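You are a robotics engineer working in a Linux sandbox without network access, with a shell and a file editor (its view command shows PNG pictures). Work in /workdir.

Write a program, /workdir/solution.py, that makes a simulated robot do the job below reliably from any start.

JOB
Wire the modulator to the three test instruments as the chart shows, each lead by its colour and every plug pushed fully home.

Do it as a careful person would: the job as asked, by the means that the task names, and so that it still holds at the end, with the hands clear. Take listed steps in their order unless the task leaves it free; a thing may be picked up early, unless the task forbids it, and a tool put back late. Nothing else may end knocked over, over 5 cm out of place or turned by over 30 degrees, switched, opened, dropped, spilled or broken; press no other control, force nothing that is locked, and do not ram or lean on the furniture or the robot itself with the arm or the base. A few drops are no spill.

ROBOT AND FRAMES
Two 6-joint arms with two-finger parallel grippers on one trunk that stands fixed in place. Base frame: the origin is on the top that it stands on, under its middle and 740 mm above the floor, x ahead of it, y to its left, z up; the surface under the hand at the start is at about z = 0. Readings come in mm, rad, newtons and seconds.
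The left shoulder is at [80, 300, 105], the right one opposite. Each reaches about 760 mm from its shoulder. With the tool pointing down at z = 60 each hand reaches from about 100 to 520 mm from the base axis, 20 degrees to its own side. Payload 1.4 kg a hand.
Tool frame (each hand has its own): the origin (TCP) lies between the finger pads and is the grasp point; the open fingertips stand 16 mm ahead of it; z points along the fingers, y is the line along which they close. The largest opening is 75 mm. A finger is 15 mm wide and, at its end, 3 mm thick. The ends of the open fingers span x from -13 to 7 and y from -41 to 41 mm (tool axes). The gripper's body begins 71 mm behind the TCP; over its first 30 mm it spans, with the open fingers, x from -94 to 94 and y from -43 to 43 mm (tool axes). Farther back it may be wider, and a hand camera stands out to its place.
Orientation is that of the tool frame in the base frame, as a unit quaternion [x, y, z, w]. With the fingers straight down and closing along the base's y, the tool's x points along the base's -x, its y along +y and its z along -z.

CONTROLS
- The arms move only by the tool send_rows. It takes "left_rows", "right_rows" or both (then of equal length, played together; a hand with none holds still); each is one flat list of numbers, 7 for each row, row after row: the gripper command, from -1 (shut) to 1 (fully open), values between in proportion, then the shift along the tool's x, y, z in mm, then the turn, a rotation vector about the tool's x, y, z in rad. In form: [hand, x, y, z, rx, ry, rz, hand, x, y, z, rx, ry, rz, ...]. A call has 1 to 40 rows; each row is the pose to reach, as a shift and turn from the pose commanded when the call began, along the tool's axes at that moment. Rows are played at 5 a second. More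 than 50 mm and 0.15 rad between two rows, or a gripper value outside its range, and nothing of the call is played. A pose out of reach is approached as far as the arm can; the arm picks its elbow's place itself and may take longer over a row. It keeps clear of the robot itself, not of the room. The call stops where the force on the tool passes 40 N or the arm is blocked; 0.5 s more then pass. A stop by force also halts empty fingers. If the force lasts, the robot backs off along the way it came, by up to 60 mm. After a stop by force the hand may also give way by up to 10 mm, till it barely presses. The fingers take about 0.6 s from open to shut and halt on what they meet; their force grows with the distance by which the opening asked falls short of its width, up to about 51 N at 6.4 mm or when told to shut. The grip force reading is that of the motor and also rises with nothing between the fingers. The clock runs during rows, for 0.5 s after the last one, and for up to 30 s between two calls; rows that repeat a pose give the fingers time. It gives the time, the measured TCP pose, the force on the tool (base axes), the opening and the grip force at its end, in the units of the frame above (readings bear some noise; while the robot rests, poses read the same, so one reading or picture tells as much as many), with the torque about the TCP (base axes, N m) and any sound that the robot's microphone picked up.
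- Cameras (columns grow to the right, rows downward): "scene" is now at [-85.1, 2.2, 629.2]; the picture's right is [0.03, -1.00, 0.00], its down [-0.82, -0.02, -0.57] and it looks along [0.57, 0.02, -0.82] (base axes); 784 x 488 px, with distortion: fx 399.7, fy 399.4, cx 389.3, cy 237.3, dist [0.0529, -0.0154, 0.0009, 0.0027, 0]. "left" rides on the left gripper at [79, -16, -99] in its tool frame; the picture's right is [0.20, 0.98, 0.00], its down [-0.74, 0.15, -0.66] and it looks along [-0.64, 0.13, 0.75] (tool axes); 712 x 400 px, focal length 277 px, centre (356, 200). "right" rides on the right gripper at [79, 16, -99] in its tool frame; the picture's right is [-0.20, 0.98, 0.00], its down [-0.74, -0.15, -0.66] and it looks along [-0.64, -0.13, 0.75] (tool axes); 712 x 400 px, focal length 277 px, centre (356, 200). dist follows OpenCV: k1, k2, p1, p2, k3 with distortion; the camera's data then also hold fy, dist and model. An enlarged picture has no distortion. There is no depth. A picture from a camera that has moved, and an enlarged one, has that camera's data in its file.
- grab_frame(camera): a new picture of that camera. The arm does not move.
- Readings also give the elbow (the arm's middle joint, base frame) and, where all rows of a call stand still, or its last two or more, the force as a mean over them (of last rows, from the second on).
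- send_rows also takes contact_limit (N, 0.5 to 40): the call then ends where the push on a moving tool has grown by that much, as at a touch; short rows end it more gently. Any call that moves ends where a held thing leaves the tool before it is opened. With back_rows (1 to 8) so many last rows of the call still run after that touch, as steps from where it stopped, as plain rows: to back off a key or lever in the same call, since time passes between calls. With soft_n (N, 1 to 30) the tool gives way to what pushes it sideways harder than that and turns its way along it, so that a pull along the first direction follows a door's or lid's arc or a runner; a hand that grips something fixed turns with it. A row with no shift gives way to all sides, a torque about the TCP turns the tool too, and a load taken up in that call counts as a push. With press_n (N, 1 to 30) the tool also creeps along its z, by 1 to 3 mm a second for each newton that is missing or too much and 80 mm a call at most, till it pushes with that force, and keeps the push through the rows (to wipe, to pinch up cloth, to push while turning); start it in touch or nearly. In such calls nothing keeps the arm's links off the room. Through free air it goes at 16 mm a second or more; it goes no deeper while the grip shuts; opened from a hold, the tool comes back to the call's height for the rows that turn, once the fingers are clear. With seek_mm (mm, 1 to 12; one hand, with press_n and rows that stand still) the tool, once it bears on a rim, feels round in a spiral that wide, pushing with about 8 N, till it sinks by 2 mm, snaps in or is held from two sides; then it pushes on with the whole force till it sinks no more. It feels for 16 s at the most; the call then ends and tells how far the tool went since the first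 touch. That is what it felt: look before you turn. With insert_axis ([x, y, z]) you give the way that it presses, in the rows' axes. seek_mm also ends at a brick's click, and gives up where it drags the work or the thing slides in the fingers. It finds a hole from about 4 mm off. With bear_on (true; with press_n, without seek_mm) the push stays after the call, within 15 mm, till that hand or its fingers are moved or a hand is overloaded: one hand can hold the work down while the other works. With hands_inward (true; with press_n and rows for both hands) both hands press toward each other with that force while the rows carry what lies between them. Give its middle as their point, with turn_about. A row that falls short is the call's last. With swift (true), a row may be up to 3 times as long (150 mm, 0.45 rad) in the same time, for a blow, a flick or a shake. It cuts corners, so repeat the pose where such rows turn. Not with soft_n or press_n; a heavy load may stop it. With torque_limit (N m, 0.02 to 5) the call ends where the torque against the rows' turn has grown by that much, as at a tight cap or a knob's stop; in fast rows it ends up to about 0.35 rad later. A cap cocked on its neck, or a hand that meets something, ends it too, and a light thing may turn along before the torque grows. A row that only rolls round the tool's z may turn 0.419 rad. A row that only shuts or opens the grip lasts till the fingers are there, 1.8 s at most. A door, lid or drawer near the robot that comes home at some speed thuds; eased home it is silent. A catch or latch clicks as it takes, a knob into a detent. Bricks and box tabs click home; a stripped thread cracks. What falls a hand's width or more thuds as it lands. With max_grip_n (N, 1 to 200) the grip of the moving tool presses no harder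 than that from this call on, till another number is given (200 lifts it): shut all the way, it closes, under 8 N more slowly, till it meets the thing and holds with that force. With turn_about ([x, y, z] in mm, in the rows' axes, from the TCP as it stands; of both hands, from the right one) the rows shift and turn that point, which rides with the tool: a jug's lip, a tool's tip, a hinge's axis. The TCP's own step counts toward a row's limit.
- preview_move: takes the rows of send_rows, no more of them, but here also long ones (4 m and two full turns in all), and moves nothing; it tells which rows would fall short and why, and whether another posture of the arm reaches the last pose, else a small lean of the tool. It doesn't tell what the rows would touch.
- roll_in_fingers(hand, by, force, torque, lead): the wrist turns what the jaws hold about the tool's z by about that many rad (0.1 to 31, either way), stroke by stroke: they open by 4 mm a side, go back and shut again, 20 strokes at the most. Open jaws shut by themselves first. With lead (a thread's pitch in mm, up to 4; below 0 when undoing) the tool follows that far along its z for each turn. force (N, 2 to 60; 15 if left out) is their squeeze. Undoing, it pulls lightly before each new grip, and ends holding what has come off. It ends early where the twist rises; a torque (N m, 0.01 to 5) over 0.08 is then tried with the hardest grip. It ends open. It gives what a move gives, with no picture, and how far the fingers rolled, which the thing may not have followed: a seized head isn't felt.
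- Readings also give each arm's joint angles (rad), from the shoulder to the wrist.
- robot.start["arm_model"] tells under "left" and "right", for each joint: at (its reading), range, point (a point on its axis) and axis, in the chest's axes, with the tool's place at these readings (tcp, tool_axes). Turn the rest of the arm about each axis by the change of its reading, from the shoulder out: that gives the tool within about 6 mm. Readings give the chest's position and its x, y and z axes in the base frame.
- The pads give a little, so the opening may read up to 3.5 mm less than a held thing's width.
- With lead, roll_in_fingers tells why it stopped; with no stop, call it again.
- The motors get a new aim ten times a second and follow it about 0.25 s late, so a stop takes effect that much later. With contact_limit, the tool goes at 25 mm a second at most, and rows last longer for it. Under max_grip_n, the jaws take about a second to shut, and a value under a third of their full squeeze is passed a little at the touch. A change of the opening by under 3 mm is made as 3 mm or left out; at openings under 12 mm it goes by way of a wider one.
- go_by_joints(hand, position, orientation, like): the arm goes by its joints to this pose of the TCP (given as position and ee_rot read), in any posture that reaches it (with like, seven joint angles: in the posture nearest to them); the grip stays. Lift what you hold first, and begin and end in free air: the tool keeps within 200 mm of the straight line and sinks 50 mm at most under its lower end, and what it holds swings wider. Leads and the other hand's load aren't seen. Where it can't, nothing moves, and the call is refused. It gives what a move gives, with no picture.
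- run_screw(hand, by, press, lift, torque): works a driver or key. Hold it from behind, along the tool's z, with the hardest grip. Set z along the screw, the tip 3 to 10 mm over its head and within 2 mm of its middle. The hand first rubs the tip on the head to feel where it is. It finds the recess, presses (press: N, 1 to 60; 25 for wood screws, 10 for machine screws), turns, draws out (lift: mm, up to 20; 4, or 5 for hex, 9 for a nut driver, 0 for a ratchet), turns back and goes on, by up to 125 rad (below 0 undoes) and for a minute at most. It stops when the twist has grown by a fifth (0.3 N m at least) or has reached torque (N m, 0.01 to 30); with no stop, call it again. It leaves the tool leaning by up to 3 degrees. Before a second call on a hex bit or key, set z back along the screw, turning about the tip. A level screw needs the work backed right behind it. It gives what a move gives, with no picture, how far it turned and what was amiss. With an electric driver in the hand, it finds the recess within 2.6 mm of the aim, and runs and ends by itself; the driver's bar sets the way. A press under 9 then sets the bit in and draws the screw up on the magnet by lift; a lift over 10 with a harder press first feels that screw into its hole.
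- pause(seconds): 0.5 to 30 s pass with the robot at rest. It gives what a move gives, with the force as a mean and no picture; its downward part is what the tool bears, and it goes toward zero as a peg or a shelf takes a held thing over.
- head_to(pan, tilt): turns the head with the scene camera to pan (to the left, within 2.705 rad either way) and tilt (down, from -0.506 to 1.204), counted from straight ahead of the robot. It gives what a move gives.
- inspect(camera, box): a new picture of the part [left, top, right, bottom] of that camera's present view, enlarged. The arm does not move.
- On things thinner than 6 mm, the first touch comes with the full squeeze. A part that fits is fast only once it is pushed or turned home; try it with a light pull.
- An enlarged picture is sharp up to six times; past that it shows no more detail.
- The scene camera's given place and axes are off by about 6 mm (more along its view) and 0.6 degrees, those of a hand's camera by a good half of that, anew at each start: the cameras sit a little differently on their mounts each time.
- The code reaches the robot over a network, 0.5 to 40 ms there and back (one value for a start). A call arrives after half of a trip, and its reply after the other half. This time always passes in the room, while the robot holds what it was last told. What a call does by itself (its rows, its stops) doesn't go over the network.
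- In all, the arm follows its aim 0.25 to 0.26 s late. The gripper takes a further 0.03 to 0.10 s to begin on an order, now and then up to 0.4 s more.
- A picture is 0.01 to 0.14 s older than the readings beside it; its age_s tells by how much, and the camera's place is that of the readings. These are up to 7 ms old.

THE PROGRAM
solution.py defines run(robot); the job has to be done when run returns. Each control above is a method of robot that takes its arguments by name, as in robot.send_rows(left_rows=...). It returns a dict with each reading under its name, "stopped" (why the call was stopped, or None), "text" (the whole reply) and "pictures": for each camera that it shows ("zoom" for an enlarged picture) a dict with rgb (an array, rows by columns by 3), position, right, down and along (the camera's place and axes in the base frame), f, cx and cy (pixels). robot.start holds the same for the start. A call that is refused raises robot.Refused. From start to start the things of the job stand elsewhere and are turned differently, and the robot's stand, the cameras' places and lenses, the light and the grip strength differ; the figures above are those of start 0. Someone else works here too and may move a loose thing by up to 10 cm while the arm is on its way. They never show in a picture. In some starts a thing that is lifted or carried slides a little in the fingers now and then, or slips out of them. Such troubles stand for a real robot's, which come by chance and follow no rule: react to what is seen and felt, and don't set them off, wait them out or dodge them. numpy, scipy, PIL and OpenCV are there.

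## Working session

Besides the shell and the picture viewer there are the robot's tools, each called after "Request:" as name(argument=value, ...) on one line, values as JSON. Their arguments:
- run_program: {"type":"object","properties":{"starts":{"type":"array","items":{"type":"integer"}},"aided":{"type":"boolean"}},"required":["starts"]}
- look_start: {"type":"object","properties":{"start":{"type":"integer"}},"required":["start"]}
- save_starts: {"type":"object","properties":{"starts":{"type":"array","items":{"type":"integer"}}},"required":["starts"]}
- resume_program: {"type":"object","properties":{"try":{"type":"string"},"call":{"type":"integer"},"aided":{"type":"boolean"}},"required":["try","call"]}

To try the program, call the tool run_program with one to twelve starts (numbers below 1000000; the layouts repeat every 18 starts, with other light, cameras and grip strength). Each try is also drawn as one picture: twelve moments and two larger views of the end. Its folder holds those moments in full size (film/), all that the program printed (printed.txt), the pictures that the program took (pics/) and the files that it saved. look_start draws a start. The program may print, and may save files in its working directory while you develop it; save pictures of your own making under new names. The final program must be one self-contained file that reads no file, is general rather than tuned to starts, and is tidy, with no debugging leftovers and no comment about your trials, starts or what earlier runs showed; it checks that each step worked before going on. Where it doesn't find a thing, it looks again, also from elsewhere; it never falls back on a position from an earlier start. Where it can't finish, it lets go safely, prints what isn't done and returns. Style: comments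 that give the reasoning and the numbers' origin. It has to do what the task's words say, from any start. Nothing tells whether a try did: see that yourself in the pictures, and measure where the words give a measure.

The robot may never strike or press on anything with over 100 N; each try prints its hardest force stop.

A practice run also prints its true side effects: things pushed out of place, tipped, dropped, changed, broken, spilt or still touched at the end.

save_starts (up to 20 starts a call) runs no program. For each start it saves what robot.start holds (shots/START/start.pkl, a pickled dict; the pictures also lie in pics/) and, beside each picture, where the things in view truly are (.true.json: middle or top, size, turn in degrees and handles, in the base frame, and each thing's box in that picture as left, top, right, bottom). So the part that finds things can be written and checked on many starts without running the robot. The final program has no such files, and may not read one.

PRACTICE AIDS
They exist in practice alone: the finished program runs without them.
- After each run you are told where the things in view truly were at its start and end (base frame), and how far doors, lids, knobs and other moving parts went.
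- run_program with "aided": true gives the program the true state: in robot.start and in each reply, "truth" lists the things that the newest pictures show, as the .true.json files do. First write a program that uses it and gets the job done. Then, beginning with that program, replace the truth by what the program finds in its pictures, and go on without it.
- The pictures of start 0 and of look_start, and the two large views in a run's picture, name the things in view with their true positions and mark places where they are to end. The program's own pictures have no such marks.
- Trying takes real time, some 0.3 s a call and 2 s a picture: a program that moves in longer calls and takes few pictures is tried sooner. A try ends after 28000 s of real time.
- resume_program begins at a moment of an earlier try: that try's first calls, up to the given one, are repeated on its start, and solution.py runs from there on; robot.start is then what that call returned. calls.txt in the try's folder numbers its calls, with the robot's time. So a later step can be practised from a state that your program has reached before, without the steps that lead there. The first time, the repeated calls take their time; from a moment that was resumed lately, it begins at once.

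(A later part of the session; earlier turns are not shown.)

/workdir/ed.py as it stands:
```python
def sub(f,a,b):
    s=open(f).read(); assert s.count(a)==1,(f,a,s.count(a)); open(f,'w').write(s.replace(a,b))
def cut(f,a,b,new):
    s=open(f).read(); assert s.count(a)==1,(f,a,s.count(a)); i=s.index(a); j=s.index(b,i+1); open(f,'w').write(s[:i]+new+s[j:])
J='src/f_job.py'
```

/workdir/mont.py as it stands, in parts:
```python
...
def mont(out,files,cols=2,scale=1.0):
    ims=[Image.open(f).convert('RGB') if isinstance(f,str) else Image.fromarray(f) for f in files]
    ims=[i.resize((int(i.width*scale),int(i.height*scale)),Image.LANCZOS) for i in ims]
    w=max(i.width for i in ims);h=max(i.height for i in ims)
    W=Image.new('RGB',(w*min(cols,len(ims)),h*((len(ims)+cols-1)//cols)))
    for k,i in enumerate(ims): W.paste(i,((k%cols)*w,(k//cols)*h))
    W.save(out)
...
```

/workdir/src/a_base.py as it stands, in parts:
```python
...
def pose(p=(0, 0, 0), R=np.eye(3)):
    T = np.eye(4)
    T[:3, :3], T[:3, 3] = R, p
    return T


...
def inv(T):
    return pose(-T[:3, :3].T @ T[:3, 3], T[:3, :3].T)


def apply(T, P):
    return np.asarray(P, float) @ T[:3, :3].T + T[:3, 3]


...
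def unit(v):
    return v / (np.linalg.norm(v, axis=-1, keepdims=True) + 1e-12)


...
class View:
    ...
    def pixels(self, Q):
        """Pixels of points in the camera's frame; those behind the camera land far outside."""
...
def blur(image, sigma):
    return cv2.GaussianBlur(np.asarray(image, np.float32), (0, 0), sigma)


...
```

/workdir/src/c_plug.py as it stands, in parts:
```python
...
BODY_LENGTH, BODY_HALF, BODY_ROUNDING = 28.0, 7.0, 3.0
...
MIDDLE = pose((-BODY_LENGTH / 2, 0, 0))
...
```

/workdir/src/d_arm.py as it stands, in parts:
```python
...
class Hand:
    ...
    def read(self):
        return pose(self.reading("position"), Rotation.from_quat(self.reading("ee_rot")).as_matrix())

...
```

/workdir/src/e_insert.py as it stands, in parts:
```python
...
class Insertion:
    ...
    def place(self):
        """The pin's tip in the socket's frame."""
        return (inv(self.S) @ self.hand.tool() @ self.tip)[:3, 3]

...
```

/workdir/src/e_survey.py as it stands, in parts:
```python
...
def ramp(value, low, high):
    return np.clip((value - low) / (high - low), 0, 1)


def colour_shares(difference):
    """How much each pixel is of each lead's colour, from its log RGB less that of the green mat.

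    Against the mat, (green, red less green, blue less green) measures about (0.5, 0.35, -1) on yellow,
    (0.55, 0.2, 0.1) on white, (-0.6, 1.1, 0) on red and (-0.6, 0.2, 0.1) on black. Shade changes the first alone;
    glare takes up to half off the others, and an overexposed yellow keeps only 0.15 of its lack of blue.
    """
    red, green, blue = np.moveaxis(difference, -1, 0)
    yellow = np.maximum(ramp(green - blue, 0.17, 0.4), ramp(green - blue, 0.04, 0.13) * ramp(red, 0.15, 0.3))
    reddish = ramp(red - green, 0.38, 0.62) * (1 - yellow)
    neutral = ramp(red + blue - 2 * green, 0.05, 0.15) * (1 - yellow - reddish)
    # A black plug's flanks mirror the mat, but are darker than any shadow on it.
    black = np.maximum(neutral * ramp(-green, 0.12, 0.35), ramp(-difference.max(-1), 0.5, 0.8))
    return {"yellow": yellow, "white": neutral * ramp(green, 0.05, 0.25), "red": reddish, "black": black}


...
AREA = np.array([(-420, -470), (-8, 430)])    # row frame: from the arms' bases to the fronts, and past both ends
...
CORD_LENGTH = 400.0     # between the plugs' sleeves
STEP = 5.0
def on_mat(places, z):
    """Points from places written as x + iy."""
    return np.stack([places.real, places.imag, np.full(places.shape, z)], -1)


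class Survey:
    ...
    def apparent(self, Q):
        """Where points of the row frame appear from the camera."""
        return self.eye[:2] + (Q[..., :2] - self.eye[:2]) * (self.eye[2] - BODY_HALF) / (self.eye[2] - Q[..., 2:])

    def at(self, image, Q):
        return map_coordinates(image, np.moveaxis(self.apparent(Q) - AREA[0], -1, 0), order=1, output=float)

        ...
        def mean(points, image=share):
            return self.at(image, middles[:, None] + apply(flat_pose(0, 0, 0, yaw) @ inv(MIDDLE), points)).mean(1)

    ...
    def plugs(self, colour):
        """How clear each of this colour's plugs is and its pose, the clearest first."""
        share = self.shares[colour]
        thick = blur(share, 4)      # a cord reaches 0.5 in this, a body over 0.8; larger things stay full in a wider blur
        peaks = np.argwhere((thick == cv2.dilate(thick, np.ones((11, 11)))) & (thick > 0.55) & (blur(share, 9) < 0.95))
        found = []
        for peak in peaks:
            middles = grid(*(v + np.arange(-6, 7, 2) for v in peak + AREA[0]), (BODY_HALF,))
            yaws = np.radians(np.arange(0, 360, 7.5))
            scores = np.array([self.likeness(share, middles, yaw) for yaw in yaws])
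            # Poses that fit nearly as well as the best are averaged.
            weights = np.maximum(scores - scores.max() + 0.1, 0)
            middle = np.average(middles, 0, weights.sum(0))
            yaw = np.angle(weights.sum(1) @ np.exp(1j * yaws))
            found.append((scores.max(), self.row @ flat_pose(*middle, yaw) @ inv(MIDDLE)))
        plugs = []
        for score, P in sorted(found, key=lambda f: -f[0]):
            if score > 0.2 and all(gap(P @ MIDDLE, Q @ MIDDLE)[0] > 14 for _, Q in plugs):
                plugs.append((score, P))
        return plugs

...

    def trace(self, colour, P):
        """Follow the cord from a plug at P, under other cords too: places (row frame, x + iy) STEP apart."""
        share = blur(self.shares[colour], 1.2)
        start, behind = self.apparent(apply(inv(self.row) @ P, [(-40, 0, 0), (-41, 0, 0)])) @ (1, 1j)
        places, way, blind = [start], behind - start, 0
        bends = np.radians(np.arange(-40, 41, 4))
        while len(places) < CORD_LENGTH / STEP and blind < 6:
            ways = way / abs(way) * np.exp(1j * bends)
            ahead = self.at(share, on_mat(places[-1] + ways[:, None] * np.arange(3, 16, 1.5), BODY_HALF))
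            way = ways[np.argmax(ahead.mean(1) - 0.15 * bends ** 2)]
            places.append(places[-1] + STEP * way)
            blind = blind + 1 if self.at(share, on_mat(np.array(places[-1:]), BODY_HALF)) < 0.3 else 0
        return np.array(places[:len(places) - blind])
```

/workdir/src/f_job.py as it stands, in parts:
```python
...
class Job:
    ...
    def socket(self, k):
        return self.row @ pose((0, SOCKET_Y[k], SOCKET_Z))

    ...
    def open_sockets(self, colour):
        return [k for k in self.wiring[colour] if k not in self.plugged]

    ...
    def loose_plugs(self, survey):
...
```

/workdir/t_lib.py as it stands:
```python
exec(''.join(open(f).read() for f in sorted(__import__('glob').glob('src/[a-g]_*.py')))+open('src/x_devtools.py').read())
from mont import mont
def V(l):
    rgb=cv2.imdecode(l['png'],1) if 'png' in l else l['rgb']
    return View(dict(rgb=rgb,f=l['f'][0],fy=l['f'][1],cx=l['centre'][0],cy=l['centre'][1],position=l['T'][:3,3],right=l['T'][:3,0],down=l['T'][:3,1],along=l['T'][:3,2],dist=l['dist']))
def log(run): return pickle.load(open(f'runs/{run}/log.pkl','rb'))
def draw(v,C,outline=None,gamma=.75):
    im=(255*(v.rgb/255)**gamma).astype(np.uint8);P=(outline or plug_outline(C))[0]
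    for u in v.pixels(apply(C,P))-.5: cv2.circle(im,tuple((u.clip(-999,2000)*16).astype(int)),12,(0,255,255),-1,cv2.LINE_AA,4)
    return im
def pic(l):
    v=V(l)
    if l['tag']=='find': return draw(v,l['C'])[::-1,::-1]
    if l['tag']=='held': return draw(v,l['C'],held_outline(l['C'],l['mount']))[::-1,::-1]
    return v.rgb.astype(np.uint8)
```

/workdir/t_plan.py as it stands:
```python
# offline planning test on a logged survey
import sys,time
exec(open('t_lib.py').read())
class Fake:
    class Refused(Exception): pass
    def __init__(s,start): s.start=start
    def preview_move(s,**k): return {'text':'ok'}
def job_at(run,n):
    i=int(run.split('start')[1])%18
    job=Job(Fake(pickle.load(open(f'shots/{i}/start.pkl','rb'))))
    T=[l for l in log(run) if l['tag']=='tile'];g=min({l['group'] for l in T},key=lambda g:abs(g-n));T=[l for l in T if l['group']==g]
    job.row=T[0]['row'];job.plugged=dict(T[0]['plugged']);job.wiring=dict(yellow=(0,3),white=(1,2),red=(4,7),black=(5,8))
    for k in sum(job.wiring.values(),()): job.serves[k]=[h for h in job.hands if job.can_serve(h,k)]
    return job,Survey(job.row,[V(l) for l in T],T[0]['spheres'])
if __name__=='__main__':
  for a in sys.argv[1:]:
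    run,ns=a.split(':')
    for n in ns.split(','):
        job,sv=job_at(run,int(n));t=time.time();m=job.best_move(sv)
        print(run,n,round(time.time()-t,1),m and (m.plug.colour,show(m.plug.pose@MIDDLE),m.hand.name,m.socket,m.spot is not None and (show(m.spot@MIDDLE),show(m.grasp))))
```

```bash
cd /workdir; python3 - <<'E'
from ed import *
S='src/e_survey.py'
s=open(S).read();i=s.index('    def trace(self, colour, P):')
open(S,'w').write(s[:i]+'''    def trace(self, colour, P):
        """Follow the cord from a plug at P, under other cords too: places (row frame, x + iy) STEP apart."""
        own = blur(self.shares[colour], 1.2)
        either = np.maximum(own, 0.4 * blur(sum(self.shares.values()), 1.2))
        start, behind = self.apparent(apply(inv(self.row) @ P, [(-40, 0, 0), (-41, 0, 0)])) @ (1, 1j)
        places, way, blind = [start], behind - start, 0
        bends = np.radians(np.arange(-40, 41, 4))
        while len(places) < CORD_LENGTH / STEP and blind < 14:
            ways = way / abs(way) * np.exp(1j * bends)
            ahead = self.at(either, on_mat(places[-1] + ways[:, None] * np.arange(3, 16, 1.5), BODY_HALF))
            way = ways[np.argmax(ahead.mean(1) - 0.15 * bends ** 2)]
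            places.append(places[-1] + STEP * way)
            blind = blind + 1 if self.at(own, on_mat(np.array(places[-1:]), BODY_HALF)) < 0.3 else 0
        return np.array(places[:len(places) - blind])

    def lying_over(self, colour, cord):
        """The other leads that lie over a traced cord, each with the index of the last such place."""
        fine = np.arange(0, len(cord) - 1, 1 / STEP)
        points = on_mat(np.interp(fine, range(len(cord)), cord), BODY_HALF)
        hidden = self.at(cv2.dilate(self.shares[colour], np.ones((3, 3))), points) < 0.4
        over = {other: fine[hidden & (self.at(share, points) > 0.6)] for other, share in self.shares.items()}
        return {other: int(at[-1]) + 1 for other, at in over.items() if len(at)}
''')
cut(S,'        for peak in peaks:\n','            middles','''        if colour == "black":       # a part of an arm may stand out of its cover
            share = np.maximum(share, ~self.seen)
        for peak in peaks:
''')
sub(S,"neutral * ramp(-green, 0.12, 0.35)","neutral * ramp(-green, 0.03, 0.25)")
E
cat > t_p4.py <<'E'
import sys
args=sys.argv[1:];sys.argv=sys.argv[:1]
exec(open('t_plan.py').read())
ims=[]
for a in args:
    run,ns=a.split(':')
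    for n in ns.split(','):
        job,sv=job_at(run,int(n));plugs=job.loose_plugs(sv)
        im=(np.dstack([sv.shares['red']+sv.shares['yellow']+sv.shares['white'],sv.shares['yellow']+sv.shares['white']+.25*sv.seen,sv.shares['black']+sv.shares['white']]).clip(0,1)*200).astype(np.uint8).copy()
        px=lambda z:(int(z.imag-AREA[0][1]),int(z.real-AREA[0][0]));out=[]
        for c,P,tag in [(p.colour,p.pose,f'{(p.pose@MIDDLE)[1,3]:.0f}/{p.clarity:.2f}') for p in plugs]+[(c,job.socket(k),f's{k}') for k,c in job.plugged.items() if job.open_sockets(c)]:
            cord=sv.trace(c,P)
            for z in cord[::2]: cv2.circle(im,px(z),1,(255,0,255),-1)
            over=sv.lying_over(c,cord);out.append(f"{c[0]}{tag}:{len(cord)}"+''.join(f' {o[0]}{i}' for o,i in over.items())+' |')
            for o,i in over.items(): cv2.circle(im,px(cord[i]),8,(0,255,255),1)
        print(run,n,*out)
        ims.append(im[::-1,::-1][:340,60:840])
mont('pics/m.png',ims,2,1)
E
python3 t_p4.py 023_start11:47,195,345,600 023_start6:47,238 023_start5:47,331
```

```text
023_start11 47 y-138/1.00:80 | y305/1.00:80 | w-194/0.86:80 | w260/0.84:80 | r151/0.97:80 | r-302/0.90:80 | b244/0.96:80 | b-205/0.87:80 |
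023_start11 195 y-139/0.92:80 | w-194/0.86:80 | w260/0.84:80 | b244/0.95:80 | b-205/0.90:80 | ys0:80 |
023_start11 345 w-210/0.89:80 | w108/0.70:80 | b244/0.95:80 y25 w57 | b-205/0.89:80 y64 w25 |
023_start11 600 b-245/0.85:80 | b147/0.37:80 |
023_start6 47 y-120/1.00:80 | y341/0.97:80 | w340/0.96:80 | w-115/0.92:80 | r233/0.92:80 | r-210/0.90:80 | b189/0.94:80 | b-259/0.89:80 |
023_start6 238 r238/0.38:1 | b-258/0.86:43 | b190/0.78:26 w11 | rs7:80 w63 |
023_start5 47 y328/1.00:80 | y-121/0.98:80 | w-210/0.94:80 | w256/0.89:80 | r242/0.97:80 y51 | r-214/0.97:80 y36 | b224/0.96:80 | b-237/0.89:80 |
023_start5 331 r213/0.98:80 y26 w24 | b226/0.98:80 y26 w25 r21 | b-237/0.86:80 y77 w79 r69 | rs7:80 y79 w66 |
```

View /workdir/pics/m.png

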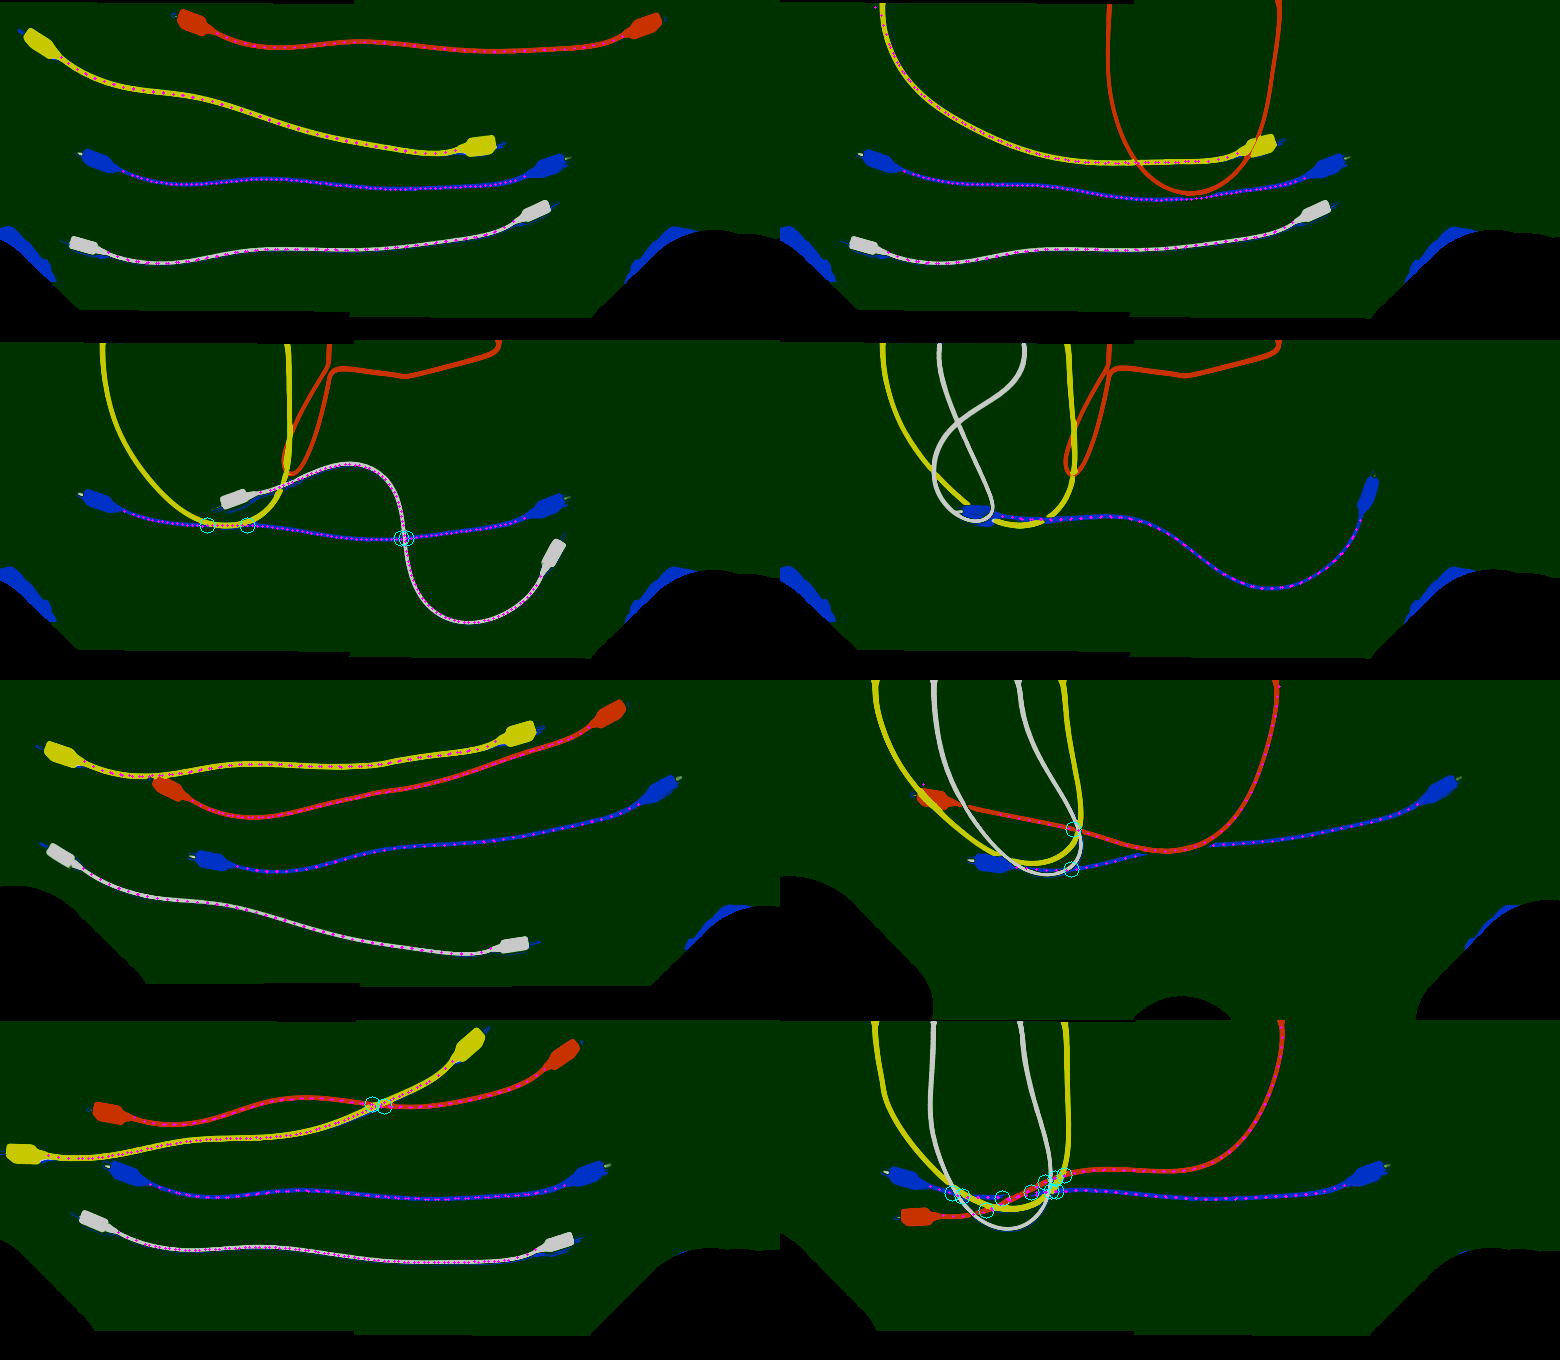

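```bash
cd /workdir; python3 - <<'E'
import sys
sys.argv=sys.argv[:1]
exec(open('t_plan.py').read())
ims=[]
for run in ('023_start11','023_start6','023_start5'):
    T=[l for l in log(run) if l['tag']=='tile'][:2]
    for l in T:
        v=V(l);im=v.rgb.astype(np.uint8).copy()
        for k,(p,r) in enumerate(l['spheres']):
            Q=apply(inv(v.T),p);u=v.pixels(Q)
            if r>50 and Q[2]>50:
                a=np.linspace(0,6.3,200);d=unit(Q);e1=unit(np.cross(d,(0,1,0)));e2=np.cross(d,e1)
                for w in v.pixels(Q+r*(np.cos(a)[:,None]*e1+np.sin(a)[:,None]*e2)): cv2.circle(im,tuple(w.clip(-9999,9999).astype(int)),1,(255,0,255),-1)
                cv2.putText(im,str(k),tuple(u.clip(-9999,9999).astype(int)),0,.7,(255,255,0),2)
        ims.append(im)
mont('pics/m.png',[ims[1],ims[0],ims[3],ims[2]],2,.8)
E
```

```text
(no output)
```

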